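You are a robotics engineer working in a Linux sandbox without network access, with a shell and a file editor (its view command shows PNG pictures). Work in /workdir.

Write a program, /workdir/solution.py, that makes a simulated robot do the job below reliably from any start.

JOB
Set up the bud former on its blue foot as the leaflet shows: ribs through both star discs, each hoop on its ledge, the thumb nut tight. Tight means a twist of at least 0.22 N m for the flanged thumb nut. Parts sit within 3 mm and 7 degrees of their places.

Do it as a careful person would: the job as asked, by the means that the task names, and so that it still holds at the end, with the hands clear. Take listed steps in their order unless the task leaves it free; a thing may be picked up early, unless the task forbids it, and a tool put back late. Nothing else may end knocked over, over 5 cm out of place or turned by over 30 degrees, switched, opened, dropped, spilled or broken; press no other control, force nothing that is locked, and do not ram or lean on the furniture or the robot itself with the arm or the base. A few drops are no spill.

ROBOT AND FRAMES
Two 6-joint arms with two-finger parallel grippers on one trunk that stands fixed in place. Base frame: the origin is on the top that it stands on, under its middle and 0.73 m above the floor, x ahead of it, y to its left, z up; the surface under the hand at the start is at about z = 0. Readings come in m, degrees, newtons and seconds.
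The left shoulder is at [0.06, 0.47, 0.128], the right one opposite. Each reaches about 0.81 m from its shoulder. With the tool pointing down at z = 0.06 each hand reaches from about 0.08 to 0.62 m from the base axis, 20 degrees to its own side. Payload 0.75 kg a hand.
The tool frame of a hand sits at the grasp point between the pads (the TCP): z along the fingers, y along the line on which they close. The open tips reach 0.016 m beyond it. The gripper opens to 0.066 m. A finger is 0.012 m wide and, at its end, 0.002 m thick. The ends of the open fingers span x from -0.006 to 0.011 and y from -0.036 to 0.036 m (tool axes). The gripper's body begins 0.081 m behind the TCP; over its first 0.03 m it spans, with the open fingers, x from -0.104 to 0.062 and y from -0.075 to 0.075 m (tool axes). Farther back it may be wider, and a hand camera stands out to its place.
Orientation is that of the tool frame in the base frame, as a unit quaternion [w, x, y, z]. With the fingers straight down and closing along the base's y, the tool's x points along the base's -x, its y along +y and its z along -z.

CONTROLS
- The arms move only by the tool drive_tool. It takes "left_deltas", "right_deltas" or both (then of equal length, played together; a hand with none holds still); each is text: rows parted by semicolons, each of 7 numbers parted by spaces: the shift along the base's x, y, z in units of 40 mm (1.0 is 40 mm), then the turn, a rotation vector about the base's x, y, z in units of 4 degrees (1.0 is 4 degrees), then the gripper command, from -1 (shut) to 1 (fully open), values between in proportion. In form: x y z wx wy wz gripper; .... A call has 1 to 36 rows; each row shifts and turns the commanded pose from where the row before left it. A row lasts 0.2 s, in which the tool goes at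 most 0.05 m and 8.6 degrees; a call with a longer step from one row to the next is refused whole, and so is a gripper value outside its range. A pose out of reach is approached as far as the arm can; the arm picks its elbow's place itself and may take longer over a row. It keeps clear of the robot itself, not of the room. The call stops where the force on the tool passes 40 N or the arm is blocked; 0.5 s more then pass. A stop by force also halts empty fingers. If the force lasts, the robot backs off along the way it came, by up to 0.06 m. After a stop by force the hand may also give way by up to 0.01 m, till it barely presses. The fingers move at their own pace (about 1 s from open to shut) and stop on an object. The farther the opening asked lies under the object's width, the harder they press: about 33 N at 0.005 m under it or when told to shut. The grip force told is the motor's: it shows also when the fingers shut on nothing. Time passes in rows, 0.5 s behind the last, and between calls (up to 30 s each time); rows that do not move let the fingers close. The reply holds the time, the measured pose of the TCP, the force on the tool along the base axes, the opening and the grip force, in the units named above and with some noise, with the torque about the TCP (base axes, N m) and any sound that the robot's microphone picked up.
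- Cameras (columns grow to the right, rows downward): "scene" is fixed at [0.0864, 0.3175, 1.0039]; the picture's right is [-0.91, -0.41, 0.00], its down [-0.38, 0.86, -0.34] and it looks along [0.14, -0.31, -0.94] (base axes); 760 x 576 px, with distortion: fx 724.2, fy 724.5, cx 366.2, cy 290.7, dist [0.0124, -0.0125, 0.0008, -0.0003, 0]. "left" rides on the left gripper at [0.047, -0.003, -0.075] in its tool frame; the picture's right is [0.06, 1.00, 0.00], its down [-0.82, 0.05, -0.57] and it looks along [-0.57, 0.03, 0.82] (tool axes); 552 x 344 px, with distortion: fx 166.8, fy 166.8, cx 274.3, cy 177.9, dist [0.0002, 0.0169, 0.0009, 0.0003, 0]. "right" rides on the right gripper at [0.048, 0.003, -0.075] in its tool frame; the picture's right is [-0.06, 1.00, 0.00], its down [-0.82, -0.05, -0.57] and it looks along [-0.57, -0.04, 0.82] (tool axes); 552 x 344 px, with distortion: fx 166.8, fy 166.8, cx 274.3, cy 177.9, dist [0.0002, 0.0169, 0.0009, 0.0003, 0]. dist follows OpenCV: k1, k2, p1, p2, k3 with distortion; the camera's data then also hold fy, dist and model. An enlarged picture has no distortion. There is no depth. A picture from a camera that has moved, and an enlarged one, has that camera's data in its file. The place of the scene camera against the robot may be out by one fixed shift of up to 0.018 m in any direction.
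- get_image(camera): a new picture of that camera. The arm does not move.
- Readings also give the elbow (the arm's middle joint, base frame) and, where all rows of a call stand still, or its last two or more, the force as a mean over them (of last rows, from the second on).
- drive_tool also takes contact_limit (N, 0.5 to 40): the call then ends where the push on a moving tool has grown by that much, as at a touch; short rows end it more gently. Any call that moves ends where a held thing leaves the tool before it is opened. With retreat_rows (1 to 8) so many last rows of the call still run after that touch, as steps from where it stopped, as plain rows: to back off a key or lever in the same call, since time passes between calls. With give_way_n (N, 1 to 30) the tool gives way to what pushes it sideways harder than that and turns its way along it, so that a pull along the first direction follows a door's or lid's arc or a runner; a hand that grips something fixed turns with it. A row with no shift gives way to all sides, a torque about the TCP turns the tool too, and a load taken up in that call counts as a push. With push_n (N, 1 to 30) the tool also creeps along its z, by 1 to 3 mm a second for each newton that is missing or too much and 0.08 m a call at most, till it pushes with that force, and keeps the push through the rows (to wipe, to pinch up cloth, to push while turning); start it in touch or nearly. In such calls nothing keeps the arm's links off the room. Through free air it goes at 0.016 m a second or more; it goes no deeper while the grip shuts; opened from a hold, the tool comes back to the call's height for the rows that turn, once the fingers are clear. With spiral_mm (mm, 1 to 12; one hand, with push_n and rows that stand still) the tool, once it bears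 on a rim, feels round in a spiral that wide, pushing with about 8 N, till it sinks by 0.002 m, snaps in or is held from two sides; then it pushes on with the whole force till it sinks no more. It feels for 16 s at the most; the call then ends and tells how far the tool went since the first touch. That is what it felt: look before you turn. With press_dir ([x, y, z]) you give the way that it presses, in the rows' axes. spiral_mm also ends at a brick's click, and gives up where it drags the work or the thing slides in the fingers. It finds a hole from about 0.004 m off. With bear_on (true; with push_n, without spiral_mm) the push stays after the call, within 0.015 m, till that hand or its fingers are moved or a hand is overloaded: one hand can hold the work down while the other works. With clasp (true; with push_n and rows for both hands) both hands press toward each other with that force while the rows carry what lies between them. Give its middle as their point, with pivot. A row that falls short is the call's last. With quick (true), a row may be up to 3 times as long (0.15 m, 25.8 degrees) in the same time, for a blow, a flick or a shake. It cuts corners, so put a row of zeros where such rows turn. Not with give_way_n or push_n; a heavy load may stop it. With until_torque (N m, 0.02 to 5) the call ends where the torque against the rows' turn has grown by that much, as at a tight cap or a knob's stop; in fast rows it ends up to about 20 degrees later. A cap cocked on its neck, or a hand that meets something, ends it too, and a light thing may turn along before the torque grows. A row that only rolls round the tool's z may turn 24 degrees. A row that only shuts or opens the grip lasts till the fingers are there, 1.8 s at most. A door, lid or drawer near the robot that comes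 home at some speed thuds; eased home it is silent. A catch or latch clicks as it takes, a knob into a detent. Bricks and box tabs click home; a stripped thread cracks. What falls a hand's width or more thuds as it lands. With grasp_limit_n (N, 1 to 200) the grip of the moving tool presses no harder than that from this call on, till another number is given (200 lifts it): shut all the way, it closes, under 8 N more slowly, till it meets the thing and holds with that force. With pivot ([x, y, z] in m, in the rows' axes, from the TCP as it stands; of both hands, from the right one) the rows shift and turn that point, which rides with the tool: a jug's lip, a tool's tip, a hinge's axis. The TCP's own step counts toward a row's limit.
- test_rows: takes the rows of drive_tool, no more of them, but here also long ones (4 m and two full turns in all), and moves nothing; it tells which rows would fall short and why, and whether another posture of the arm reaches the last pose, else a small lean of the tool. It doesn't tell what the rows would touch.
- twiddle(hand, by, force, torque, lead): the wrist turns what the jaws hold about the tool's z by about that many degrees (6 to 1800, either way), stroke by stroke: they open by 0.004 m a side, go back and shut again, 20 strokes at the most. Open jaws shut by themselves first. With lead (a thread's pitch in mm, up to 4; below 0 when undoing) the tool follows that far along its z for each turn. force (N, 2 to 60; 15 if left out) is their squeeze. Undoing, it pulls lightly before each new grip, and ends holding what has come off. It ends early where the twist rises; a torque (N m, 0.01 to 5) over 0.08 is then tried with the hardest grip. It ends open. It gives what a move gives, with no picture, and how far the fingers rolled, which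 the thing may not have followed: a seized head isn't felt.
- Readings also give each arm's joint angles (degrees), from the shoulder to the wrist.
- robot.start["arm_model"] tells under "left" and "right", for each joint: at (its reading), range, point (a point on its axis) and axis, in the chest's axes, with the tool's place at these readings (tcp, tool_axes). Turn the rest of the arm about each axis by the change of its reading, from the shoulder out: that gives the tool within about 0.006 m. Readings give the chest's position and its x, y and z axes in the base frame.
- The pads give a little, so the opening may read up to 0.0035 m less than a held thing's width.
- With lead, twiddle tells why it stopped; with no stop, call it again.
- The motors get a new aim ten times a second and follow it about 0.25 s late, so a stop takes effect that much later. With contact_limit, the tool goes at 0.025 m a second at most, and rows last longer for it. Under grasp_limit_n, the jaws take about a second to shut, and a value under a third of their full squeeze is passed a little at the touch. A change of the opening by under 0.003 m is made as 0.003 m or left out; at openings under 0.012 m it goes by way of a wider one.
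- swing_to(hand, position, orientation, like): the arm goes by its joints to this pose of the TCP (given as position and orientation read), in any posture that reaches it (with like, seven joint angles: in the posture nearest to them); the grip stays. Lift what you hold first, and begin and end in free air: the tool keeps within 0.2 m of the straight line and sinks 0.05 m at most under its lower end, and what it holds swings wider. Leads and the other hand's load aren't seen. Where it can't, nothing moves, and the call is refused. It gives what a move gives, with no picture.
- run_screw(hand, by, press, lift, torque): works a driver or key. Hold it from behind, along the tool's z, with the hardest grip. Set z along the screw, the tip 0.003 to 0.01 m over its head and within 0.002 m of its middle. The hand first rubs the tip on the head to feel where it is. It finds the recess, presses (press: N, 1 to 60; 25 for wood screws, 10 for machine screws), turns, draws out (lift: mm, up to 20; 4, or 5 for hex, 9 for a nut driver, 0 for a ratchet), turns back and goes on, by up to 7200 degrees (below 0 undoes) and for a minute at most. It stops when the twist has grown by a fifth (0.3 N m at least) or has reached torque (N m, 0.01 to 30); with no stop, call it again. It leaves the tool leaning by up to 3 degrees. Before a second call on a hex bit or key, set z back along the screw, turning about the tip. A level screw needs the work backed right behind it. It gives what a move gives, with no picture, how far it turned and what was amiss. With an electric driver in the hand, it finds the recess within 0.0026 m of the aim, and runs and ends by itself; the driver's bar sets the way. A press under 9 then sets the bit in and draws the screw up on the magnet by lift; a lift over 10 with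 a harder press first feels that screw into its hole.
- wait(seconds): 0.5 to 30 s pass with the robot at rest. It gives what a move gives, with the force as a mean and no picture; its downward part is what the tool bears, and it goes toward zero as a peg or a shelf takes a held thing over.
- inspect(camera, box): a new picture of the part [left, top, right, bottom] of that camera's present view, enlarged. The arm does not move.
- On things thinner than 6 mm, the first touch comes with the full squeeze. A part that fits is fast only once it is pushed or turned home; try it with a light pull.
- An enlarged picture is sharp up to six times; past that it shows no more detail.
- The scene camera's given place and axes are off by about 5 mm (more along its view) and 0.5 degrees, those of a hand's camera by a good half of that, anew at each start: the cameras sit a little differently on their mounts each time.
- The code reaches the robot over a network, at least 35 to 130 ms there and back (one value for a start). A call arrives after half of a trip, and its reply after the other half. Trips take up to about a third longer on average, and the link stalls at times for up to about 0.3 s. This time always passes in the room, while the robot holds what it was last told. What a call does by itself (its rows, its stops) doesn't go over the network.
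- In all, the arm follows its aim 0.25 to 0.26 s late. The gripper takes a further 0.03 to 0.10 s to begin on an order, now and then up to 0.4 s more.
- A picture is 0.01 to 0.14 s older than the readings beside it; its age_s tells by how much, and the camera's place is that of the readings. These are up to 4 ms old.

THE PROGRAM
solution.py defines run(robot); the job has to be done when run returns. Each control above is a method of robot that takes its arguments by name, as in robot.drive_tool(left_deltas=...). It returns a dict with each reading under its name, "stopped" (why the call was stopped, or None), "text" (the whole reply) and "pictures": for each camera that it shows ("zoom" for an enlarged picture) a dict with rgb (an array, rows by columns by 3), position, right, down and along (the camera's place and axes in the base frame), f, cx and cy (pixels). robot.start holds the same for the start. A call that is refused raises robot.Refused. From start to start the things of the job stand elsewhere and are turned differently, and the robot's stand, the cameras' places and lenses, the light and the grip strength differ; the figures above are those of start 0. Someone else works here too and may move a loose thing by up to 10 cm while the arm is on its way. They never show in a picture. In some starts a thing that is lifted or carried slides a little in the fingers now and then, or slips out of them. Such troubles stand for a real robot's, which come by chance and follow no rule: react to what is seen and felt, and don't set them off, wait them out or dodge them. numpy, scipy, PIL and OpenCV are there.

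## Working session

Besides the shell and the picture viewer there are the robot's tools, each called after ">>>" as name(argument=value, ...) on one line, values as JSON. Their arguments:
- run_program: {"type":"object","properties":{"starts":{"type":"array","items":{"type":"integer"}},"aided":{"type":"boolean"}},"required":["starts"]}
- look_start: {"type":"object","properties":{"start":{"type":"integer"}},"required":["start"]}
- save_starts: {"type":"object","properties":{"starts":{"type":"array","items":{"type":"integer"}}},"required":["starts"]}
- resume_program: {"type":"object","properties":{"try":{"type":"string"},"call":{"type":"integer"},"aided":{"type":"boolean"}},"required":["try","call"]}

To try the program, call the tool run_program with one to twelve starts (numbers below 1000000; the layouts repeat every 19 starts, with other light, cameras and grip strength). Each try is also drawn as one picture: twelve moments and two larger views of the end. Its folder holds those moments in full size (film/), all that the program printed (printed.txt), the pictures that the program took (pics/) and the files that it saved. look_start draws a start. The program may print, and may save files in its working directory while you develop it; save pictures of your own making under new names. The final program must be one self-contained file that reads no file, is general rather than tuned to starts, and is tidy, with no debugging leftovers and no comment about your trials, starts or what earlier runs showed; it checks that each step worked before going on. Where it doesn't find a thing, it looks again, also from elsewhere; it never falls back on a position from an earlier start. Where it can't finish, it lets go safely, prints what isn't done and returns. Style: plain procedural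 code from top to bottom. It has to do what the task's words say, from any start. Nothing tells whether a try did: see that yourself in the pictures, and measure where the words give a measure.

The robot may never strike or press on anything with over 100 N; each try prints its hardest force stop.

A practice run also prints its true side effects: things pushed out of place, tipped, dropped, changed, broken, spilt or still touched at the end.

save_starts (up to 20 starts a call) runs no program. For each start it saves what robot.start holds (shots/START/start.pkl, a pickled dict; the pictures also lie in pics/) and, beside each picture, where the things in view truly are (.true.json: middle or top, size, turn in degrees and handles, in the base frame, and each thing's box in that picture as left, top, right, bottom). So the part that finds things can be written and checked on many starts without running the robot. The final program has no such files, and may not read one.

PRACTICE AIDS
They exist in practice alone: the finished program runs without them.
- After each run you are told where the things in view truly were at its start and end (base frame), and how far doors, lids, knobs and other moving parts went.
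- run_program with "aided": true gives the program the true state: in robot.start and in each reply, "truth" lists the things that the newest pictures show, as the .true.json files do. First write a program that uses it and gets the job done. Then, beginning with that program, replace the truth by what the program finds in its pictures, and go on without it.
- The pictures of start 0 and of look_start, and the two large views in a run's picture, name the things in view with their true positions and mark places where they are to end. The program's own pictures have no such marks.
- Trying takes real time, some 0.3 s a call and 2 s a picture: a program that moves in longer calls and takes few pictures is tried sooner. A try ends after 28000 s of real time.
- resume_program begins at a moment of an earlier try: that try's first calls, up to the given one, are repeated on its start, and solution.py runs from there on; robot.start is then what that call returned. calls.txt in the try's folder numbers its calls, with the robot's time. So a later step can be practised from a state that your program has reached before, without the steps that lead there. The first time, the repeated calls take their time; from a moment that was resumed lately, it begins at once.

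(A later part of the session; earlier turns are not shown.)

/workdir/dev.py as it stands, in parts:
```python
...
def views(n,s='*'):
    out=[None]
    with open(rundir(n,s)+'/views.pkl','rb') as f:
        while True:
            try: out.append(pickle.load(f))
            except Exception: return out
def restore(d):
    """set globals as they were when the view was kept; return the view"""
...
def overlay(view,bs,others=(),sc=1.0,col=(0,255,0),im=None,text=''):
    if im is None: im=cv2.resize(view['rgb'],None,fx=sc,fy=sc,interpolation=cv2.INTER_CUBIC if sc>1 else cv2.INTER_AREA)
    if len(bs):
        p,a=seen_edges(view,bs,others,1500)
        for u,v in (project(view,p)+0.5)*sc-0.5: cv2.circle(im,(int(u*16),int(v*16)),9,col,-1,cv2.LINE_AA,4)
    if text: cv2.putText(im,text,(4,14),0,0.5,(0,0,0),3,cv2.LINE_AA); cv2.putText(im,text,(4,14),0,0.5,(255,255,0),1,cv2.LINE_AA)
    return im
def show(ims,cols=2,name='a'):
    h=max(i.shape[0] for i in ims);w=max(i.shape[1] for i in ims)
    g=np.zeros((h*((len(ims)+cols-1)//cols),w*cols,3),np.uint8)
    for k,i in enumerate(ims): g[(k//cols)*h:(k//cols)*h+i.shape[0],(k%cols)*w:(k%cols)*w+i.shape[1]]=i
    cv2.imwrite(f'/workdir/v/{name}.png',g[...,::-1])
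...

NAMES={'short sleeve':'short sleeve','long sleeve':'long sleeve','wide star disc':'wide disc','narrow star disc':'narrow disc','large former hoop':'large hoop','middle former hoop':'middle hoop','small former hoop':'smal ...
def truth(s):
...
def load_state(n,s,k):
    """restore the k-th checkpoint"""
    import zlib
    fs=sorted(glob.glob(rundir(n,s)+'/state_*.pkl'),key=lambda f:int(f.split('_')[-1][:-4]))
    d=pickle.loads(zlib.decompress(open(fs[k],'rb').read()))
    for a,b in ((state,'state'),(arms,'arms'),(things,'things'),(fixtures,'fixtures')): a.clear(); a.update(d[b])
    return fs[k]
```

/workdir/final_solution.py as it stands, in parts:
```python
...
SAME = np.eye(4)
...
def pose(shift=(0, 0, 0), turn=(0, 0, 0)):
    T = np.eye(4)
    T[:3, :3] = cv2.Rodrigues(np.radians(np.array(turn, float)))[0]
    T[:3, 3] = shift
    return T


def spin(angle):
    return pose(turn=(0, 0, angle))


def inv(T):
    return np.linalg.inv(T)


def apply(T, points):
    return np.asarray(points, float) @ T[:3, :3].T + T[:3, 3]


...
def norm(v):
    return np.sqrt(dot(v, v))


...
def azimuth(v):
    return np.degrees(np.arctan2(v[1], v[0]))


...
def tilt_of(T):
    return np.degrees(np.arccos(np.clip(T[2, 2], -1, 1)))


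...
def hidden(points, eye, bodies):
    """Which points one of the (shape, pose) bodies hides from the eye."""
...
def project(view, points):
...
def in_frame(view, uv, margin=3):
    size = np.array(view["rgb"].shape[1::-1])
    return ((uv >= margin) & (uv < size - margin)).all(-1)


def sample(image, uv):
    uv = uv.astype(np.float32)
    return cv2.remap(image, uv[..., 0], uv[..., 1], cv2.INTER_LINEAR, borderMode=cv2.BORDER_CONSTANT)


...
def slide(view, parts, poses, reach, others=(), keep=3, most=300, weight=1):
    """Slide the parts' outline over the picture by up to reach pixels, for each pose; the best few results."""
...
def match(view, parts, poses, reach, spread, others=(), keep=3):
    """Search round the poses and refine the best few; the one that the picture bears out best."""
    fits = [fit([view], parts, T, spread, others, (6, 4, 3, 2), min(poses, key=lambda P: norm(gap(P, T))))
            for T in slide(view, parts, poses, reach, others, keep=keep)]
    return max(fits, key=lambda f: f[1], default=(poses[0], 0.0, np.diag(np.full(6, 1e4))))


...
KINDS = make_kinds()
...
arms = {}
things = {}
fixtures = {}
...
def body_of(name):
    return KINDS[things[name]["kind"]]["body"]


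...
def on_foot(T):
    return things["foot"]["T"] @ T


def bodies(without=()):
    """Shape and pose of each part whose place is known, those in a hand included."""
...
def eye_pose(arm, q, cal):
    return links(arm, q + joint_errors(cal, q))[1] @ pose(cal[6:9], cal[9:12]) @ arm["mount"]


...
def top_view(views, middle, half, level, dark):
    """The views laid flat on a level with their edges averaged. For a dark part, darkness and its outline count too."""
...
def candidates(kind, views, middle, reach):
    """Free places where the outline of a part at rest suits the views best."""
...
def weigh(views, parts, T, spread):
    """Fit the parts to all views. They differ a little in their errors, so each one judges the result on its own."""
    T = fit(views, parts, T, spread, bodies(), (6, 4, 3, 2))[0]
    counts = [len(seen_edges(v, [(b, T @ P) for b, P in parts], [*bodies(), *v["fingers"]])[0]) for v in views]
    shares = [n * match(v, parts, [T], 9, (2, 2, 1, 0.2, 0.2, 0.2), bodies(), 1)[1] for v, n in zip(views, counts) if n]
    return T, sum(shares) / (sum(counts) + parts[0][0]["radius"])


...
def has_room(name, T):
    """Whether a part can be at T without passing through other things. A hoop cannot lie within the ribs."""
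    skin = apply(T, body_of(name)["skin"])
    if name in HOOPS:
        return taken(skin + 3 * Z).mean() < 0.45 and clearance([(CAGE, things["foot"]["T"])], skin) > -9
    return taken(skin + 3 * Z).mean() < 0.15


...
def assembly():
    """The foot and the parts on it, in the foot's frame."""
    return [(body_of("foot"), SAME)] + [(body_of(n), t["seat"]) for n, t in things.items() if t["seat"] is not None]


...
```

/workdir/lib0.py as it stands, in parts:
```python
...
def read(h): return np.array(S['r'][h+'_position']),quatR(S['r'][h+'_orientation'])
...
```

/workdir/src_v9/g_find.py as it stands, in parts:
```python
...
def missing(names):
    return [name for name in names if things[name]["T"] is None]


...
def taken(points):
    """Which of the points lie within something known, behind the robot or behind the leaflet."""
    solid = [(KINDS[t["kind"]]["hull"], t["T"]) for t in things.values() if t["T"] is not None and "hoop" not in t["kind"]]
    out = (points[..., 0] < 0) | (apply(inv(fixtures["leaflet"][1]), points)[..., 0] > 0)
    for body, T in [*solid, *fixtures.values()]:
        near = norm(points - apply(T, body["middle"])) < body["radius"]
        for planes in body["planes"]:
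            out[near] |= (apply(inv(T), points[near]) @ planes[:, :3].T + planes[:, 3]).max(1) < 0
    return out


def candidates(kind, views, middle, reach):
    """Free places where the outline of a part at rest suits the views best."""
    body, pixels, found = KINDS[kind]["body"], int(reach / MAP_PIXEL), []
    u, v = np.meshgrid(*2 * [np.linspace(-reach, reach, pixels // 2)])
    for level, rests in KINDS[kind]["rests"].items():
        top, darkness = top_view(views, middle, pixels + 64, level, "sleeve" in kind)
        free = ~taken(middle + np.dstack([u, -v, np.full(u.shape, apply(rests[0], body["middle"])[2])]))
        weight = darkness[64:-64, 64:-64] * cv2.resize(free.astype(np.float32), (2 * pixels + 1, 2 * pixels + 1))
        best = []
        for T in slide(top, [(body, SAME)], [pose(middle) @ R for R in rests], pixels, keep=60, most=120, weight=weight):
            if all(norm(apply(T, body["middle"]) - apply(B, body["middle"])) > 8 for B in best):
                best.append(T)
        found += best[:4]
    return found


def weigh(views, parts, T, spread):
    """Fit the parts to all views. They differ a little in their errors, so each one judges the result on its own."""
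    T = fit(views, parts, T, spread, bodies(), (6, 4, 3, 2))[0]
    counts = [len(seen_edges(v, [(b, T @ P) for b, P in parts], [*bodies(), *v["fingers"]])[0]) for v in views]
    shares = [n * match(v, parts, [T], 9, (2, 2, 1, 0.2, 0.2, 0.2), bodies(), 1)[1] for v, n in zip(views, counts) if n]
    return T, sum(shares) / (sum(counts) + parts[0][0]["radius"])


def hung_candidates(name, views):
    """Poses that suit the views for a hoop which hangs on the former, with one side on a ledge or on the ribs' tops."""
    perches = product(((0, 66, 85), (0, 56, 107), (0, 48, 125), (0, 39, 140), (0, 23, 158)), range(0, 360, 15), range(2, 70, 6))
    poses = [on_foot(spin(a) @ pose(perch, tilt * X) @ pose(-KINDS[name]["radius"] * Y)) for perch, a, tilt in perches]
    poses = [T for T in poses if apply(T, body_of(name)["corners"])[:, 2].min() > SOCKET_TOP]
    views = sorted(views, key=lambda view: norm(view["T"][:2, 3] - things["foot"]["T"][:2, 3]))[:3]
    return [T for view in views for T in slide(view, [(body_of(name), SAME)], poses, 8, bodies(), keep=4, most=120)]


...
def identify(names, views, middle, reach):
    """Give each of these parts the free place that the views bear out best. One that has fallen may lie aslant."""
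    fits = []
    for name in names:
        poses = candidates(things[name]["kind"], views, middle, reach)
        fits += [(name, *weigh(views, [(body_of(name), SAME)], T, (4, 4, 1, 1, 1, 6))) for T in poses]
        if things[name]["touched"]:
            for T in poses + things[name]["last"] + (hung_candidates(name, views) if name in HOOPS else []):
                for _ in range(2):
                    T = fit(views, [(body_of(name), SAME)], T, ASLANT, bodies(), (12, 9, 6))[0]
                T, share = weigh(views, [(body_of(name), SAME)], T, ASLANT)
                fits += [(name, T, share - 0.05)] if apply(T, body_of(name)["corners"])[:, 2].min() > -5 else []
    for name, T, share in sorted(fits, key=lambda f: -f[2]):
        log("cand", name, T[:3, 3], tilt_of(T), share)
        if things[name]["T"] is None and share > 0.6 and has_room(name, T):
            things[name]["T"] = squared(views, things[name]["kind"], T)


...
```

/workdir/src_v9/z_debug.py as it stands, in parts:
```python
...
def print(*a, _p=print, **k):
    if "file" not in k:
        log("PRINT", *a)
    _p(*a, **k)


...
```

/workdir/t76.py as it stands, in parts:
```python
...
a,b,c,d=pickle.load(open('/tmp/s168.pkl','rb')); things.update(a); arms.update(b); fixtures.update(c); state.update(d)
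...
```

View /workdir/v/a.png

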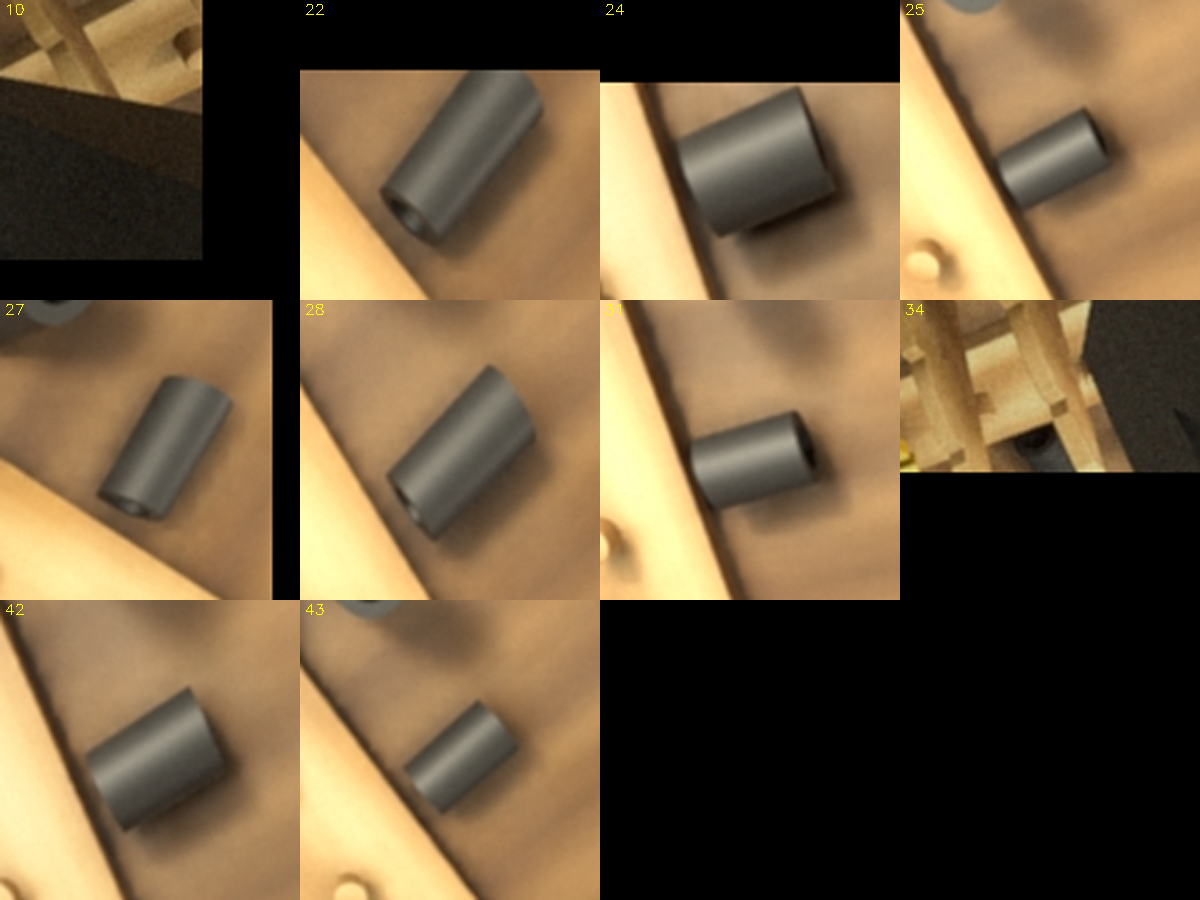

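```bash
cd /workdir && cat > t92.py <<'EOF'
from dev import *
load_state(37,'159',0); V=views(37,'159')
ids=[i for i,d in enumerate(V) if d and d['tag']=='survey'][:36]
for grp in (ids[:12],ids[12:24],ids[24:36]):
    vs=[restore(V[i]) for i in grp]
    load_state(37,'159',0)
    for v in vs: v['T']=eye_pose(arms[v['camera']],v['q'],arms[v['camera']]['cal'])
    name='short sleeve'
    print('board',fixtures['board'][1][:3,3])
    best=[]
    for a in range(60,125,6):
        T=pose((341,307,12))@spin(a)@pose(turn=(0,90,0))@pose((0,0,-18))
        T2,s=weigh(vs,[(body_of(name),SAME)],T,(4,4,1,1,1,6))
        best.append((s,a,apply(T2,body_of(name)['middle']),azimuth(T2[:3,2]),has_room(name,T2)))
    for b in sorted(best,key=lambda b:-b[0])[:3]: print(b)
    for T in candidates(name,vs,np.array([290.,100,0]),420): print('  cand',apply(T,body_of(name)['middle']),tilt_of(T).round(),azimuth(T[:3,2]).round())
    if grp==ids[:12]:
        top,dark=top_view(vs,np.array([340.,307,0]),80,12,True)
        ims=[cv2.resize(np.uint8(np.clip(x,0,255)),None,fx=3,fy=3)[...,None].repeat(3,2) for x in (dark*255,top['maps'].max(0)*400,top['maps'][0]*400+100,top['maps'][4]*400+100)]
        show(ims,2)
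EOF
python3 t92.py
```

```text
board [222.31 245.04   0.  ]
(np.float64(0.7685288902549342), 108, array([342.05, 307.45,  11.86]), np.float64(94.4794326367119), np.True_)
(np.float64(0.7682903999698153), 114, array([342.05, 307.49,  11.94]), np.float64(94.73062608676646), np.True_)
(np.float64(0.7682018730508258), 84, array([341.99, 307.4 ,  11.89]), np.float64(93.48779655939093), np.True_)
  cand [297.5  333.75  18.  ] 0.0 0.0
  cand [491.25 183.75  18.  ] 0.0 0.0
  cand [247.5 292.5  18. ] 0.0 0.0
  cand [333.75 298.75  18.  ] 0.0 0.0
  cand [353.69 299.8   12.  ] 90.0 96.0
  cand [346.19 312.29  12.  ] 90.0 0.0
  cand [346.19 293.56  12.  ] 90.0 0.0
  cand [273.77 111.24  12.  ] 90.0 12.0
board [222.31 245.04   0.  ]
(np.float64(0.7566531193842332), 114, array([341.68, 307.72,  12.98]), np.float64(94.2971708293478), np.True_)
(np.float64(0.7480485033279946), 108, array([341.67, 307.73,  12.95]), np.float64(94.07938158004478), np.True_)
(np.float64(0.7378339399749044), 96, array([341.67, 307.73,  12.91]), np.float64(93.58886802559539), np.True_)
  cand [348.75 315.    18.  ] 0.0 0.0
  cand [270. 130.  18.] 0.0 0.0
  cand [491.25 187.5   18.  ] 0.0 0.0
  cand [293.75 335.    18.  ] 0.0 0.0
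  cand [347.44 294.81  12.  ] 90.0 0.0
  cand [346.19 316.04  12.  ] 90.0 0.0
  cand [268.77 298.55  12.  ] 90.0 96.0
  cand [346.19 117.48  12.  ] 90.0 12.0
board [222.31 245.04   0.  ]
(np.float64(0.7137220148678773), 102, array([342.19, 307.48,  12.89]), np.float64(94.17651461216168), np.True_)
(np.float64(0.7137220148678773), 108, array([342.19, 307.49,  12.89]), np.float64(94.27207435760901), np.True_)
(np.float64(0.7131733763850835), 96, array([342.18, 307.48,  12.89]), np.float64(94.04276825313426), np.True_)
  cand [302.5  328.75  18.  ] 0.0 0.0
  cand [346.25 320.    18.  ] 0.0 0.0
  cand [430.   151.25  18.  ] 0.0 0.0
  cand [463.75 160.    18.  ] 0.0 0.0
  cand [347.44 311.04  12.  ] 90.0 0.0
  cand [353.69 299.8   12.  ] 90.0 96.0
  cand [307.48 119.98  12.  ] 90.0 96.0
  cand [449.84 194.91  12.  ] 90.0 0.0
```

View /workdir/v/a.png

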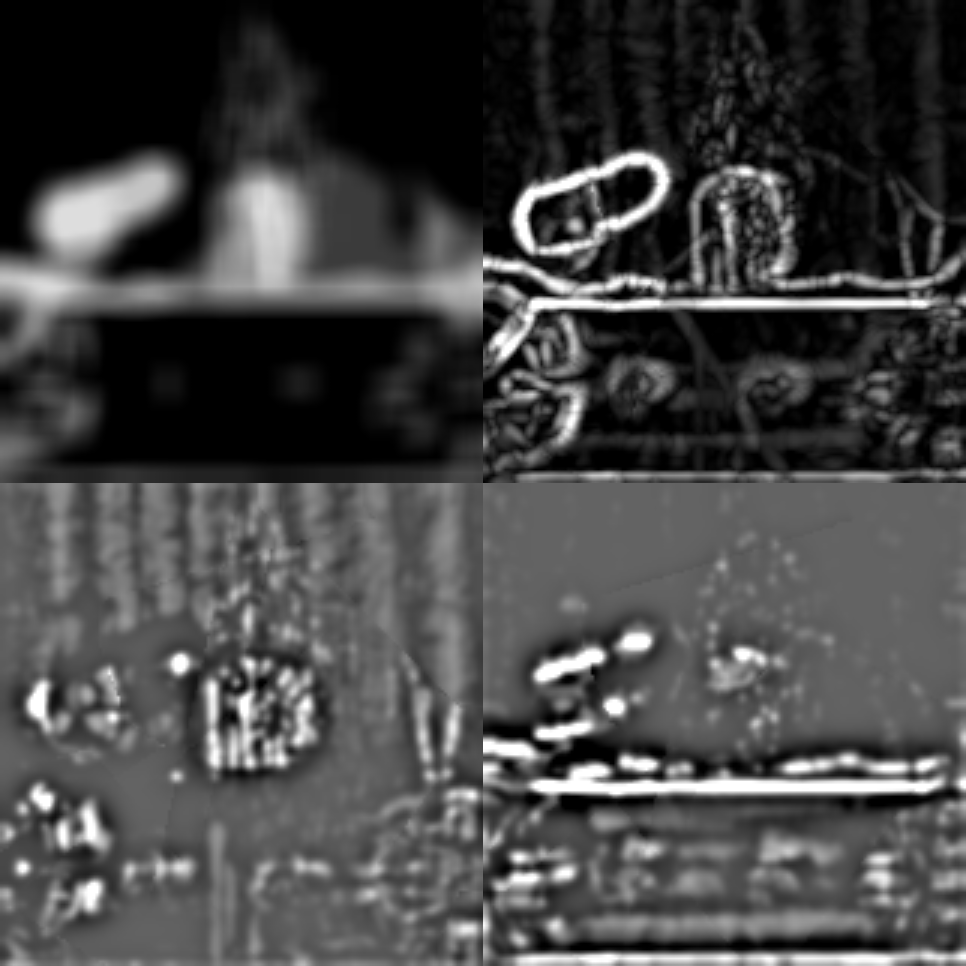

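```bash
cd /workdir && python3 - <<'EOF'
s=open('src/g_find.py').read()
s=s.replace('''    return T, sum(shares) / (sum(counts) + parts[0][0]["radius"])
''','''    return T, sum(shares) / (sum(counts) + min(parts[0][0]["radius"], 75))


def nearby_rests(kind, views, T):
    """A round part is blurred in views that are laid flat, so search round its pose in the two nearest views themselves."""
    body, found = KINDS[kind]["body"], []
    middle = apply(T, body["middle"])
    views = [v for v in views if in_frame(v, project(v, middle), 20) and not hidden(middle[None], v["T"][:3, 3], v["fingers"])]
    for view, rests in product(sorted(views, key=lambda v: norm(v["T"][:2, 3] - middle[:2]))[:2], KINDS[kind]["rests"].values()):
        ray, poses = middle - view["T"][:3, 3], [pose(middle * (1, 1, 0)) @ R for R in rests]
        for P in slide(view, [(body, SAME)], poses, 18 * view["f"][0] / norm(ray), keep=1, most=120):
            found.append(pose(ray / ray[2] * (poses[0][2, 3] - P[2, 3])) @ P)
    return found
''')
s=s.replace('''        poses = candidates(things[name]["kind"], views, middle, reach)
        fits += [''','''        poses = candidates(things[name]["kind"], views, middle, reach)
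        if "sleeve" in name:
            poses = distinct(name, poses + [P for T in poses for P in nearby_rests(name, views, T)], 3)
        fits += [''')
s=s.replace('''        best = []
        for T in slide(top, [(body, SAME)], [pose(middle) @ R for R in rests], pixels, keep=60, most=120, weight=weight):
            if all(norm(apply(T, body["middle"]) - apply(B, body["middle"])) > 8 for B in best):
                best.append(T)
        found += best[:4]
    return found
''','''        best = slide(top, [(body, SAME)], [pose(middle) @ R for R in rests], pixels, keep=60, most=120, weight=weight)
        found += distinct(kind, best, 8)[:4]
    return found
''')
s=s.replace('''def candidates(kind''','''def distinct(kind, poses, apart):
    """Of poses that put a part's middle in about the same place, only the first."""
    middle, kept = KINDS[kind]["body"]["middle"], []
    for T in poses:
        if all(norm(apply(T, middle) - apply(K, middle)) > apart for K in kept):
            kept.append(T)
    return kept


def candidates(kind''')
open('src/g_find.py','w').write(s)
EOF
cat > t92.py <<'EOF'
from dev import *
for r,s in ((37,'159'),):
  load_state(r,s,0); V=views(r,s)
  ids=[i for i,d in enumerate(V) if d and d['tag']=='survey'][:60]
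  for k in range(0,len(ids),12):
    vs=[restore(V[i]) for i in ids[k:k+12]]
    load_state(r,s,0)
    for v in vs: v['T']=eye_pose(arms[v['camera']],v['q'],arms[v['camera']]['cal'])
    name='short sleeve'; things[name]['T']=None
    C=[]
    sys.modules["dev"].log=lambda *a: C.append(a)
    t0=time.time(); identify([name],vs,np.array([290.,100,0]),420)
    print(len(C),'%.0fs'%(time.time()-t0),None if missing([name]) else apply(things[name]['T'],body_of(name)['middle']),[(c[2].round(),round(c[4],2)) for c in C[:4]])
EOF
python3 t92.py; ls -d runs/*start7 runs/*start121 runs/*start140
```

```text
28 4s [342.03 307.42  11.84] [(array([343., 289.,  12.]), np.float64(0.76)), (array([256., 112.,  12.]), np.float64(0.71)), (array([257.,  96.,  12.]), np.float64(0.52)), (array([494., 153.,  12.]), np.float64(0.47))]
31 4s [341.67 307.73  12.91] [(array([270., 314.,   0.]), np.float64(0.77)), (array([343., 290.,  13.]), np.float64(0.74)), (array([271., 315.,   0.]), np.float64(0.74)), (array([329., 115.,  12.]), np.float64(0.58))]
31 4s [342.66 300.2   12.55] [(array([483., 149.,  11.]), np.float64(0.68)), (array([343., 282.,  12.]), np.float64(0.64)), (array([453., 147.,   0.]), np.float64(0.6)), (array([484., 144.,  12.]), np.float64(0.6))]
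32 5s [341.55 307.56  12.82] [(array([343., 290.,  13.]), np.float64(0.73)), (array([269., 311.,  -0.]), np.float64(0.68)), (array([343., 282.,  12.]), np.float64(0.61)), (array([269., 312.,   0.]), np.float64(0.6))]
33 4s None [(array([269., 316.,   1.]), np.float64(0.76)), (array([483., 150.,  11.]), np.float64(0.73)), (array([423., 140.,  12.]), np.float64(0.52)), (array([485., 145.,  12.]), np.float64(0.51))]
runs/010_start7
runs/011_start7
runs/018_start7
runs/028_start121
runs/029_start140
```

```bash
cd /workdir && python3 - <<'EOF'
s=open('src/g_find.py').read()
a=s.index('def nearby_rests'); b=s.index('def hung_candidates')
s=s[:a]+'''def nearby_rests(name, views, T):
    """A round part is blurred in views that are laid flat, so search round its pose in the nearest views themselves."""
    body, found = body_of(name), []
    middle = apply(T, body["middle"])
    views = [v for v in views if in_frame(v, project(v, middle), 20) and not hidden(middle[None], v["T"][:3, 3], v["fingers"])]
    for view, rests in product(sorted(views, key=lambda v: norm(v["T"][:2, 3] - middle[:2]))[:3], KINDS[name]["rests"].values()):
        poses, reach = [pose(middle * (1, 1, 0)) @ R for R in rests], 18 * view["f"][0] / norm(middle - view["T"][:3, 3])
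        found.append(match(view, [(body, SAME)], poses, reach, (15, 15, 1, 1, 1, 8), keep=4))
    return [f[0] for f in sorted(found, key=lambda f: -f[1]) if f[1] > 0.5]


'''+s[b:]
open('src/g_find.py','w').write(s)
EOF
cat > t92.py <<'EOF'
from dev import *
def greyness(name,views,T):
    out=[]
    for v in views:
        p=apply(T,body_of(name)['skin']); uv=project(v,p)
        ok=in_frame(v,uv)&~hidden(p,v['T'][:3,3],[*bodies([name]),*v['fingers']])
        if ok.sum()>10:
            c=np.median(sample(v['rgb'],uv[ok][None])[0],0).astype(float); out.append((c[0]-c[2])/(c[0]+c[2]+10))
    return round(float(np.median(out)),2) if out else None
for arg in sys.argv[1:]:
  r,s,n=arg.split(':'); r=int(r)
  load_state(r,s,0); V=views(r,s)
  ids=[i for i,d in enumerate(V) if d and d['tag']=='survey'][:12*int(n)]
  for k in range(0,len(ids),12):
    vs=[restore(V[i]) for i in ids[k:k+12]]
    load_state(r,s,0)
    for v in vs: v['T']=eye_pose(arms[v['camera']],v['q'],arms[v['camera']]['cal'])
    names=['short sleeve','long sleeve']
    for name in names: things[name]['T']=None
    C=[]
    sys.modules["dev"].log=lambda *a: C.append(a)
    t0=time.time(); identify(names,vs,np.array([290.,100,0]),420)
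    print(arg,len(C),'%.0fs'%(time.time()-t0),*[None if missing([name]) else (apply(things[name]['T'],body_of(name)['middle']).round(),greyness(name,vs,things[name]['T'])) for name in names],*['%s%s%.2f'%(c[1][0],c[2].round(),c[4]) for c in C[:6]],flush=True)
EOF
python3 t92.py 37:159:7 28:121:1 29:140:1 | sed 's/array//g'
```

```text
37:159:7 37 8s (([342., 307.,  12.]), 0.11) (([270., 316.,  27.]), 0.18) l[270. 316.   1.]0.89 s[275. 318.   1.]0.81 s[343. 289.  12.]0.77 s[343. 289.  12.]0.77 s[270. 316.   1.]0.75 l[344. 274.  12.]0.57
37:159:7 42 10s (([342., 308.,  13.]), 0.12) (([270., 316.,  27.]), 0.18) l[270. 316.   1.]0.89 s[343. 290.  13.]0.74 s[269. 317.   1.]0.68 s[256. 114.  12.]0.66 s[274. 312.   0.]0.65 s[269. 311.   0.]0.64
37:159:7 41 8s None (([270., 316.,  26.]), 0.13) l[270. 316.  -0.]0.91 l[274. 318.  -0.]0.91 s[270. 316.  -0.]0.82 s[278. 320.   1.]0.78 s[292. 120.  12.]0.74 s[344. 282.  13.]0.60
37:159:7 43 11s (([342., 308.,  13.]), 0.13) (([269., 316.,  26.]), 0.17) l[269. 316.   0.]0.91 s[343. 290.  13.]0.73 s[273. 322.   1.]0.70 s[269. 316.   1.]0.70 s[274. 322.   0.]0.69 s[269. 316.   1.]0.68
37:159:7 39 8s (([343., 300.,  12.]), 0.23) (([274., 318.,  26.]), 0.14) l[273. 318.  -0.]0.90 l[270. 316.   0.]0.90 s[270. 316.  -0.]0.81 s[278. 320.   1.]0.78 s[292. 121.  11.]0.74 s[483. 150.  11.]0.73
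37:159:7 40 10s (([342., 308.,  13.]), 0.13) (([270., 316.,  26.]), 0.17) l[270. 316.   0.]0.89 s[343. 290.  13.]0.74 s[274. 322.   1.]0.73 s[270. 316.   1.]0.69 s[270. 316.   1.]0.68 s[274. 323.  -0.]0.67
37:159:7 41 8s (([343., 301.,  12.]), 0.25) (([270., 316.,  26.]), 0.13) l[270. 317.   0.]0.88 s[270. 317.  -0.]0.80 s[279. 321.   0.]0.78 l[488. 134.  11.]0.71 s[292. 120.  12.]0.71 s[483. 149.  12.]0.69
28:121:1 39 8s (([342., 308.,  13.]), 0.05) (([269., 317.,  27.]), 0.16) l[269. 317.   1.]0.88 s[343. 290.  13.]0.78 s[273. 318.   1.]0.78 s[271. 314.   0.]0.76 s[343. 284.  13.]0.71 s[428. 269.  12.]0.57
29:140:1 33 7s (([342., 300.,  12.]), 0.01) (([270., 314.,  26.]), 0.14) l[270. 314.  -0.]0.91 l[270. 319.  -0.]0.90 s[270. 314.   0.]0.79 s[274. 315.   1.]0.79 s[270. 314.  -0.]0.78 s[344. 282.  12.]0.66
```

```bash
cd /workdir && python3 - <<'EOF'
s=open('src/g_find.py').read()
a=s.index('def nearby_rests'); b=s.index('def hung_candidates')
s=s[:a]+'''def lying_candidates(name, views, T):
    """A sleeve on its side is blurred in views that are laid flat, so search round its pose in the nearest views themselves."""
    middle, found = apply(T, body_of(name)["middle"]) * (1, 1, 0), []
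    views = [v for v in views if in_frame(v, project(v, middle), 20) and not hidden(middle[None], v["T"][:3, 3], v["fingers"])]
    for view in sorted(views, key=lambda v: norm(v["T"][:2, 3] - middle[:2]))[:4]:
        poses, reach = [pose(middle) @ R for R in KINDS[name]["rests"][12]], 18 * view["f"][0] / norm(middle - view["T"][:3, 3])
        found.append(match(view, [(body_of(name), SAME)], poses, reach, (15, 15, 1, 1, 1, 8), keep=5))
    return [P for P, share, _ in found if share > 0.5]


'''+s[b:]
s=s.replace('''        if "sleeve" in name:
            poses = distinct(name, poses + [P for T in poses for P in nearby_rests(name, views, T)], 3)
''','''        if "sleeve" in name:
            poses += distinct(name, [P for T in poses for P in lying_candidates(name, views, T)], 2)
''')
open('src/g_find.py','w').write(s)
EOF
python3 t92.py 37:159:7 28:121:1 29:140:1 18:7:1 | sed 's/array//g'
```

```text
37:159:7 38 7s (([342., 307.,  12.]), 0.11) (([270., 316.,  27.]), 0.18) l[270. 316.   1.]0.89 s[343. 289.  12.]0.77 s[343. 289.  12.]0.77 s[270. 316.   1.]0.75 l[344. 274.  12.]0.57 l[344. 279.  12.]0.57
37:159:7 40 9s (([342., 308.,  13.]), 0.12) (([270., 316.,  27.]), 0.18) l[270. 316.   1.]0.89 s[343. 290.  13.]0.75 s[256. 114.  11.]0.68 s[269. 311.   0.]0.64 s[329. 115.  12.]0.58 l[486. 134.  12.]0.58
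37:159:7 44 7s None (([270., 316.,  26.]), 0.13) l[270. 316.  -0.]0.91 s[270. 316.  -0.]0.82 s[292. 120.  12.]0.74 s[292. 120.  11.]0.74 s[344. 282.  13.]0.60 s[423. 140.  12.]0.59
37:159:7 40 9s (([347., 308.,  12.]), 0.17) (([269., 316.,  26.]), 0.17) l[269. 316.   0.]0.91 s[348. 290.  12.]0.74 s[343. 290.  13.]0.73 s[274. 322.   0.]0.69 s[269. 316.   1.]0.68 l[486. 135.  12.]0.58
37:159:7 45 7s (([343., 300.,  12.]), 0.23) (([270., 316.,  26.]), 0.14) l[270. 316.   0.]0.90 s[270. 316.  -0.]0.81 s[278. 320.   1.]0.78 s[483. 150.  12.]0.77 s[292. 120.  11.]0.75 s[292. 121.  11.]0.74
37:159:7 35 8s (([342., 308.,  13.]), 0.12) (([270., 316.,  26.]), 0.17) l[270. 316.   0.]0.89 s[343. 290.  13.]0.74 s[350. 290.  12.]0.70 s[270. 316.   1.]0.69 s[274. 323.  -0.]0.67 l[343. 290.  12.]0.54
37:159:7 44 7s (([343., 301.,  12.]), 0.25) (([270., 316.,  26.]), 0.13) l[270. 317.   0.]0.88 s[270. 317.  -0.]0.80 s[279. 321.   0.]0.78 s[483. 149.  12.]0.72 s[292. 119.  11.]0.71 l[488. 134.  11.]0.71
28:121:1 40 7s (([342., 308.,  13.]), 0.05) (([269., 317.,  27.]), 0.16) l[269. 317.   1.]0.88 s[343. 290.  13.]0.78 s[343. 290.  13.]0.78 s[271. 314.   0.]0.76 s[343. 284.  13.]0.71 s[327. 128.  13.]0.61
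29:140:1 32 6s (([342., 300.,  12.]), 0.01) (([270., 314.,  26.]), 0.14) l[270. 314.  -0.]0.91 s[270. 314.  -0.]0.78 s[344. 282.  12.]0.66 s[343. 288.  13.]0.64 s[426. 268.  12.]0.61 s[  99. -252.   12.]0.57Traceback (most recent call last):
  File "/workdir/t92.py", line 22, in <module>
    t0=time.time(); identify(names,vs,np.array([290.,100,0]),420)
                    ~~~~~~~~^^^^^^^^^^^^^^^^^^^^^^^^^^^^^^^^^^^^^
  File "/workdir/src/g_find.py", line 149, in identify
    if things[name]["touched"]:
       ~~~~~~~~~~~~^^^^^^^^^^^
KeyError: 'touched'
```

```bash
cd /workdir && python3 - <<'EOF'
s=open('src/g_find.py').read()
s=s.replace('''(apply(inv(fixtures["leaflet"][1]), points)[..., 0] > 0)''','''(apply(inv(fixtures["leaflet"][1]), points)[..., 0] > 20)''')
open('src/g_find.py','w').write(s)
EOF
grep -E "see short|shut" runs/029_start140/log.txt | head -4; awk '/PLAN large hoop/{f=1} /PLAN nut/{f=0} f' runs/037_start164/log.txt | grep -vE " land | foot |cand" | cut -c1-170 | head -90
```

```text
 180.4  228 see short sleeve 0.85 [-0.08  7.88  0.91 -0.1   0.04 -0.04]
 183.6  232 see short sleeve 0.83 [ 0.07  0.1  -0.03 -1.07 -0.12  0.2 ]
 187.3  235 shut 22.3 30.8 [ 0.42 -0.19  0.68 -0.1  -0.23  0.17]
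 253.6  305 shut 52.5 31.0 [ 0.15  0.03 -0.11  0.11  0.01  0.21]
1128.0 1805 PLAN large hoop 1.73 ('left', 4, 24, array([ 2.5 , 72.55,  6.85]))
1160.8 1830 pic 260 sight 0.78 large hoop
1160.8 1830 see large hoop 0.78 [ 2.19  0.36 -0.66 -0.95 -0.14 -0.18]
1164.5 1834 pic 261 sight 0.69 large hoop
1164.5 1834 see large hoop 0.69 [ -0.36  -0.36   0.59  -0.03  -0.1  -30.52]
1167.9 1838 shut 3.2 31.1 [-0.98 -1.03  0.94 -0.09  0.22  0.26] 21.5
1177.9 1850 PLACE large hoop left drop 0 -21.99
1177.9 1852 pic 262 lifted 
1205.7 1920 laid [ 0.87  1.52 -1.18  0.15  0.02  0.09] 3.2 [-3.8  2.4 -2.6]
1205.7 1921 pic 265 laid 
1212.7 1938 pic 267 sight 0.86 large hoop
1212.7 1938 SET large hoop 0.87 [ 0.34  1.13  4.78 -0.04 -1.33 -1.46]
1212.7 1939 pic 269 sight 0.87 large hoop
1212.7 1939 SET large hoop 0.84 [ 0.42  1.08  4.89  0.06 -1.44 -1.59]
1212.7 1939 PRINT Mishap: the large hoop is not in its place
1212.7 1941 pic 270 mishap 
1218.0 1947 refoot 0.74 [-0.74  0.08 -0.04  0.01 -0.12 -0.35]
1218.0 1947 pic 271 refoot 0.74 foot
1218.0 1949 pic 273 sight 0.78 large hoop
1218.0 1949 SET large hoop 0.77 [-0.6   0.54  3.09  0.94  0.29  0.03]
1218.0 1949 CHECKPOINT ['middle hoop'] 572
1218.0 1959 PLAN middle hoop 2.18 ('right', 4, 33, array([-2.5 , 60.58,  6.29]))
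1238.9 1979 pic 274 sight 0.67 middle hoop
1238.9 1979 see middle hoop 0.67 [ 0.17 -1.07 -0.32  0.08  0.64 -0.7 ]
1242.6 1982 pic 275 sight 0.66 middle hoop
1242.6 1982 see middle hoop 0.66 [  0.05   0.     0.33   1.92   1.81 149.58]
1250.1 1990 shut 2.9 31.0 [-0.05  0.39  0.15  0.2   0.14  0.3 ] 21.8
1257.9 1999 PLACE middle hoop right drop 0 157.78
1257.9 2001 pic 276 lifted 
1278.1 2033 laid [-1.11  0.21 -0.46  0.03  0.07  0.4 ] 2.9 [-0.6  0.  -2. ]
1278.1 2035 pic 279 laid 
1284.3 2048 pic 281 sight 0.84 middle hoop
1284.3 2048 SET middle hoop 0.85 [ 0.32 -0.55  0.43  0.11  2.46  0.06]
1284.3 2048 CHECKPOINT ['small hoop'] 595
1284.3 2080 PLAN small hoop 4.59 ('right', 4, 33, array([ 2.5 , 44.58,  6.29]))
1322.1 2109 pic 282 sight 0.52 small hoop
1322.1 2109 see small hoop 0.52 [ 0.51  0.03  1.52  0.19 -0.43 -0.22]
1328.0 2113 PRINT Mishap: the small hoop is not where it was
1328.0 2115 pic 283 mishap 
1334.0 2122 refoot 0.76 [ 1.11  0.75  0.81  0.07 -0.14  0.72]
1334.0 2122 pic 284 refoot 0.76 foot
1346.2 2133 pic 285 survey 
1350.1 2137 pic 286 survey 
1353.4 2141 pic 287 survey 
1353.4 2170 PLAN small hoop 4.72 ('right', 4, 33, array([-2.5 , 44.58,  6.29]))
1387.6 2198 pic 288 sight 0.7 small hoop
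1387.6 2198 see small hoop 0.7 [-0.84 -0.38  0.84  0.6  -0.1  -0.06]
1394.7 2205 pic 289 sight 0.73 small hoop
1394.7 2205 see small hoop 0.73 [ 0.85 -0.27  0.82 -0.12 -0.3  89.76]
1398.3 2209 shut 3.2 30.7 [-0.68  0.71 -0.26 -0.06  0.13  0.04] 22.15
1405.3 2218 PLACE small hoop right drop 0 157.99
1405.3 2220 pic 290 lifted 
1432.2 2264 laid [-0.99  0.27  0.64  0.04 -0.05  0.05] 3.2 [-1.1 -2.1 -3.3]
1432.2 2265 pic 293 laid 
1439.3 2280 pic 295 sight 0.86 small hoop
1439.3 2280 SET small hoop 0.86 [ 0.49  0.31  0.57  0.52 -0.21 -0.36]
1439.3 2280 CHECKPOINT ['nut'] 638
```

```bash
cd /workdir && for k in "large hoop" "middle hoop" "small hoop"; do echo $k; grep -hE "SET $k" runs/0{28,29,30,37}_start*/log.txt | sed -E 's/.*hoop //' | tr -d '[]' | awk '{printf "%.2f:%.1f/%.1f/%.1f  ", $1, sqrt($2*$2+$3*$3), $4, sqrt($5*$5+$6*$6)} END{print ""}'; done; echo; for k in "large hoop" "middle hoop" "small hoop" "nut" "sleeve" "disc" ; do echo $k $(grep -hE "see .*$k" runs/0{30,37}_start*/log.txt | sed -E "s/.*$k //" | awk '{print $1}' | sort -n | head -8); done; echo ribs $(grep -hE "see rib" runs/037_start*/log.txt | awk '{print $6}' | sort -n | head -12); echo SETrib; grep -hE "SET rib" runs/037_start*/log.txt | sed -E 's/.*rib . //' | tr -d '[]' | awk '{printf "%.2f:%.1f/%.1f/%.1f  ", $1, sqrt($2*$2+$3*$3), $4, sqrt($5*$5+$6*$6)} END{print ""}'; grep -hE "unracked" runs/037_start*/log.txt | awk '{printf "%s/%s ", $4,$5}'; echo; grep -h twists runs/037_start*/log.txt | cut -c1-120; grep -c sway runs/037_start*/log.txt; grep -h "BIG MISS" runs/037_start*/log.txt | cut -c1-150
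```

```text
large hoop
0.96:0.6/1.2/0.9  0.94:0.7/1.6/0.4  0.87:0.2/0.7/1.0  0.94:1.0/1.4/0.2  0.91:0.4/1.2/0.7  0.96:0.2/1.2/0.8  0.78:1.0/1.0/0.6  0.87:1.2/-0.2/0.6  0.88:0.7/0.2/0.3  0.36:3.9/-2.5/1.9  0.64:2.4/1.0/55.6  0.33:2.5/-0.2/1.0  0.49:7.0/33.8/46.0  0.31:4.4/0.2/0.7  0.45:4.1/8.2/50.0  0.31:3.4/-4.2/0.1  0.47:6.7/34.1/46.1  0.38:2.9/1.5/2.4  0.46:4.4/8.0/49.9  0.33:4.7/2.4/0.5  0.43:5.0/7.3/49.9  0.95:1.2/1.5/0.6  0.40:4.2/-4.7/0.5  0.51:8.2/-4.5/33.1  0.28:1.1/-1.1/1.1  0.37:9.9/-5.0/34.2  0.31:3.7/-0.3/0.4  0.35:2.7/7.3/61.3  0.86:0.3/1.3/0.1  0.89:0.5/1.5/0.6  0.96:0.8/1.5/0.8  0.91:1.0/0.7/0.9  0.72:0.6/1.0/0.8  0.87:1.2/4.8/1.3  0.84:1.2/4.9/1.4  0.77:0.8/3.1/1.0  0.84:0.3/1.7/0.4  0.87:0.7/3.0/0.9  0.80:0.9/2.6/0.8  0.83:1.1/2.5/1.8  
middle hoop
0.93:0.6/1.4/0.6  0.80:0.4/2.0/0.5  0.87:1.3/1.0/0.1  0.91:1.2/1.1/0.7  0.66:0.5/1.2/0.2  0.82:0.3/1.6/0.3  0.73:0.4/1.4/0.5  0.77:1.6/1.1/0.6  0.82:0.7/1.9/1.4  0.82:1.2/1.0/0.8  0.74:0.5/0.8/1.5  0.91:1.6/0.7/0.5  0.90:0.6/1.7/1.0  0.83:0.7/0.9/1.0  0.83:0.4/0.4/0.7  0.85:0.6/0.4/2.5  0.95:1.0/0.9/0.6  0.87:0.4/0.1/0.9  0.82:0.4/1.5/0.6  0.78:0.9/2.1/0.7  
small hoop
0.83:0.5/0.9/0.4  0.83:0.9/-0.1/0.4  0.68:0.5/1.4/0.8  0.80:2.0/-0.3/0.5  0.84:0.6/0.1/0.6  0.72:1.2/-0.4/0.7  0.79:0.2/0.2/1.2  0.83:0.6/0.2/0.8  0.84:1.4/-0.4/0.9  0.74:0.9/-0.1/1.1  0.86:0.6/-0.1/1.1  0.78:0.9/-0.5/0.8  0.93:0.4/0.3/0.4  0.77:0.9/-1.1/1.2  0.75:0.4/-1.3/0.1  0.86:0.6/0.6/0.6  0.83:0.5/-0.2/1.2  0.80:0.8/0.3/0.6  0.79:0.7/0.4/1.7  0.75:0.7/1.6/0.4  

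large hoop 0.43 0.57 0.62 0.67 0.67 0.68 0.69 0.69
middle hoop 0.58 0.61 0.61 0.64 0.64 0.65 0.66 0.67
small hoop 0.52 0.6 0.61 0.61 0.62 0.63 0.64 0.65
nut 0.8 0.81 0.81 0.86 0.9 0.9 0.91 0.91
sleeve 0.0 0.0 0.0 0.83 0.86 0.86 0.88 0.89
disc 0.91 0.92 0.92 0.92 0.92 0.92 0.92 0.93
ribs 0.7 0.71 0.72 0.73 0.73 0.74 0.75 0.76 0.77 0.78 0.79 0.79
SETrib
0.93:0.6/0.4/0.2  0.91:1.2/-0.1/0.6  0.96:0.3/0.2/0.2  0.91:1.9/0.0/0.4  0.92:0.8/0.4/0.4  0.87:1.7/0.1/0.6  0.88:0.7/0.2/0.2  0.92:0.7/0.2/0.2  0.83:1.3/0.2/0.5  0.57:3.3/0.1/0.5  0.90:1.0/0.1/0.4  0.84:0.3/0.1/0.3  0.82:0.8/0.7/0.6  0.83:1.7/0.6/0.5  0.87:1.3/0.3/0.3  0.82:1.1/-0.1/0.4  0.91:0.8/-0.2/0.2  0.92:0.5/-0.1/0.4  0.91:1.5/-0.1/0.4  0.96:1.1/0.4/0.4  0.94:0.9/0.3/0.1  0.90:1.7/1.0/0.6  0.86:0.5/0.6/0.2  0.89:0.4/0.4/0.3  0.86:1.8/0.9/1.3  0.83:0.5/0.6/0.8  0.90:0.0/0.1/0.2  0.89:0.6/0.3/0.1  0.86:0.3/0.8/0.2  0.92:0.2/0.4/0.1  0.80:1.1/0.2/0.2  0.89:1.2/-0.1/0.3  0.83:0.9/-0.1/0.4  0.97:0.7/0.3/0.1  0.95:1.0/0.1/0.4  0.90:1.3/0.4/0.7  0.90:0.2/0.6/0.0  0.88:0.4/0.8/0.1  0.92:0.2/0.6/0.1  0.91:0.2/0.2/0.3  0.78:1.3/0.3/0.2  0.84:0.7/0.0/0.5  0.93:0.7/0.5/0.2  0.90:0.6/0.3/0.4  0.90:0.4/0.5/0.2  0.87:0.2/0.3/0.3  0.73:3.3/1.1/0.1  0.93:0.2/0.5/0.1  
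0.73/0.47 0.85/0.55 0.89/0.42 0.85/0.43 0.83/0.44 0.79/0.33 0.93/0.31 0.78/0.32 0.76/0.49 0.87/0.33 0.83/0.45 0.84/0.35 0.74/0.51 0.9/0.58 0.74/0.47 0.74/0.62 0.83/0.5 0.81/0.32 0.84/0.49 0.81/0.3 0.86/0.37 0.84/0.34 0.77/0.32 0.9/0.51 0.91/0.47 0.8/0.25 0.79/0.46 0.83/0.28 0.79/0.43 0.77/0.27 0.78/0.31 0.84/0.35 0.8/0.47 0.93/0.47 0.89/0.4 0.87/0.39 0.82/0.27 0.8/0.31 0.83/0.39 0.92/0.51 0.78/0.46 0.76/0.25 0.85/0.39 0.78/0.27 0.83/0.49 0.72/0.26 0.82/0.38 0.79/0.33 
1882.1 3808 twists [0.   0.   0.23 0.34 0.37]
1842.5 3645 twists [0.   0.   0.16 0.19 0.28 0.23 0.29 0.33 0.36]
1990.8 3721 twists [0.   0.   0.17 0.24 0.26 0.27 0.3  0.32 0.38]
1788.7 3361 twists [0.   0.   0.21 0.23 0.25 0.36 0.39]
1739.8 3220 twists [0.   0.   0.19 0.28 0.26 0.34 0.35]
1802.6 3393 twists [0.   0.   0.23 0.24 0.32 0.34]
runs/037_start159/log.txt:0
runs/037_start162/log.txt:0
runs/037_start164/log.txt:0
runs/037_start165/log.txt:0
runs/037_start173/log.txt:0
runs/037_start176/log.txt:1
runs/037_start182/log.txt:0
runs/037_start185/log.txt:0
```

```bash
cd /workdir && cat > t93.py <<'EOF'
from dev import *
V=views(37,'164'); ims=[]
for i in (266,267,272,273):
    d=V[i]; v=restore(d); print(i,d['tag'],d['info'].get('share'),v['T'][:3,3],things['foot']['T'][:3,3], tilt_of(things['foot']['T']))
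    if d['tag']=='sight':
        im=overlay(v,[(body_of('large hoop'),on_foot(pose((0,0,73.5))))],bodies(['large hoop']),1.5)
        ims.append(im)
        ims.append(overlay(v,assembly(),(),1.5) if 0 else overlay(v,[(b,on_foot(P)) for b,P in assembly()],(),1.5))
show(ims,2)
EOF
python3 t93.py; awk '/PLACE large hoop/{f=1} /PLAN middle/{f=0} f' runs/037_start164/log.txt | grep -E " foot " | cut -c1-150
```

```text
266 foot 0.7364705882352941 [323.75 198.76 201.24] [318.42  71.64   1.17] 0.15466186535789633
267 sight 0.8599033816425121 [323.75 198.76 201.24] [318.06  71.22   0.78] 0.1336304678825877
272 foot 0.7595356550580431 [235.   194.67 374.61] [318.52  71.45  -0.04] 0.12256547738855494
273 sight 0.7760814249363868 [235.   194.67 374.61] [317.85  72.32   0.5 ] 0.05807380827761303
1184.5 1861 foot 0.74 [ 0.98  0.3   0.44  0.05  0.06 -0.11]
1184.5 1861 pic 263 foot 0.74 foot
1189.1 1870 foot 0.71 [-0.34 -0.07 -0.25 -0.18  0.08  0.13]
1189.1 1870 pic 264 foot 0.71 foot
1212.7 1938 foot 0.74 [-0.36 -0.42 -0.39  0.02 -0.05  0.09]
1212.7 1938 pic 266 foot 0.74 foot
1212.7 1939 foot 0.71 [ 1.2   0.16 -0.24 -0.01 -0.13  0.09]
1212.7 1939 pic 268 foot 0.71 foot
1218.0 1949 foot 0.76 [-0.67  0.87  0.54  0.04  0.12 -0.09]
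1218.0 1949 pic 272 foot 0.76 foot
```

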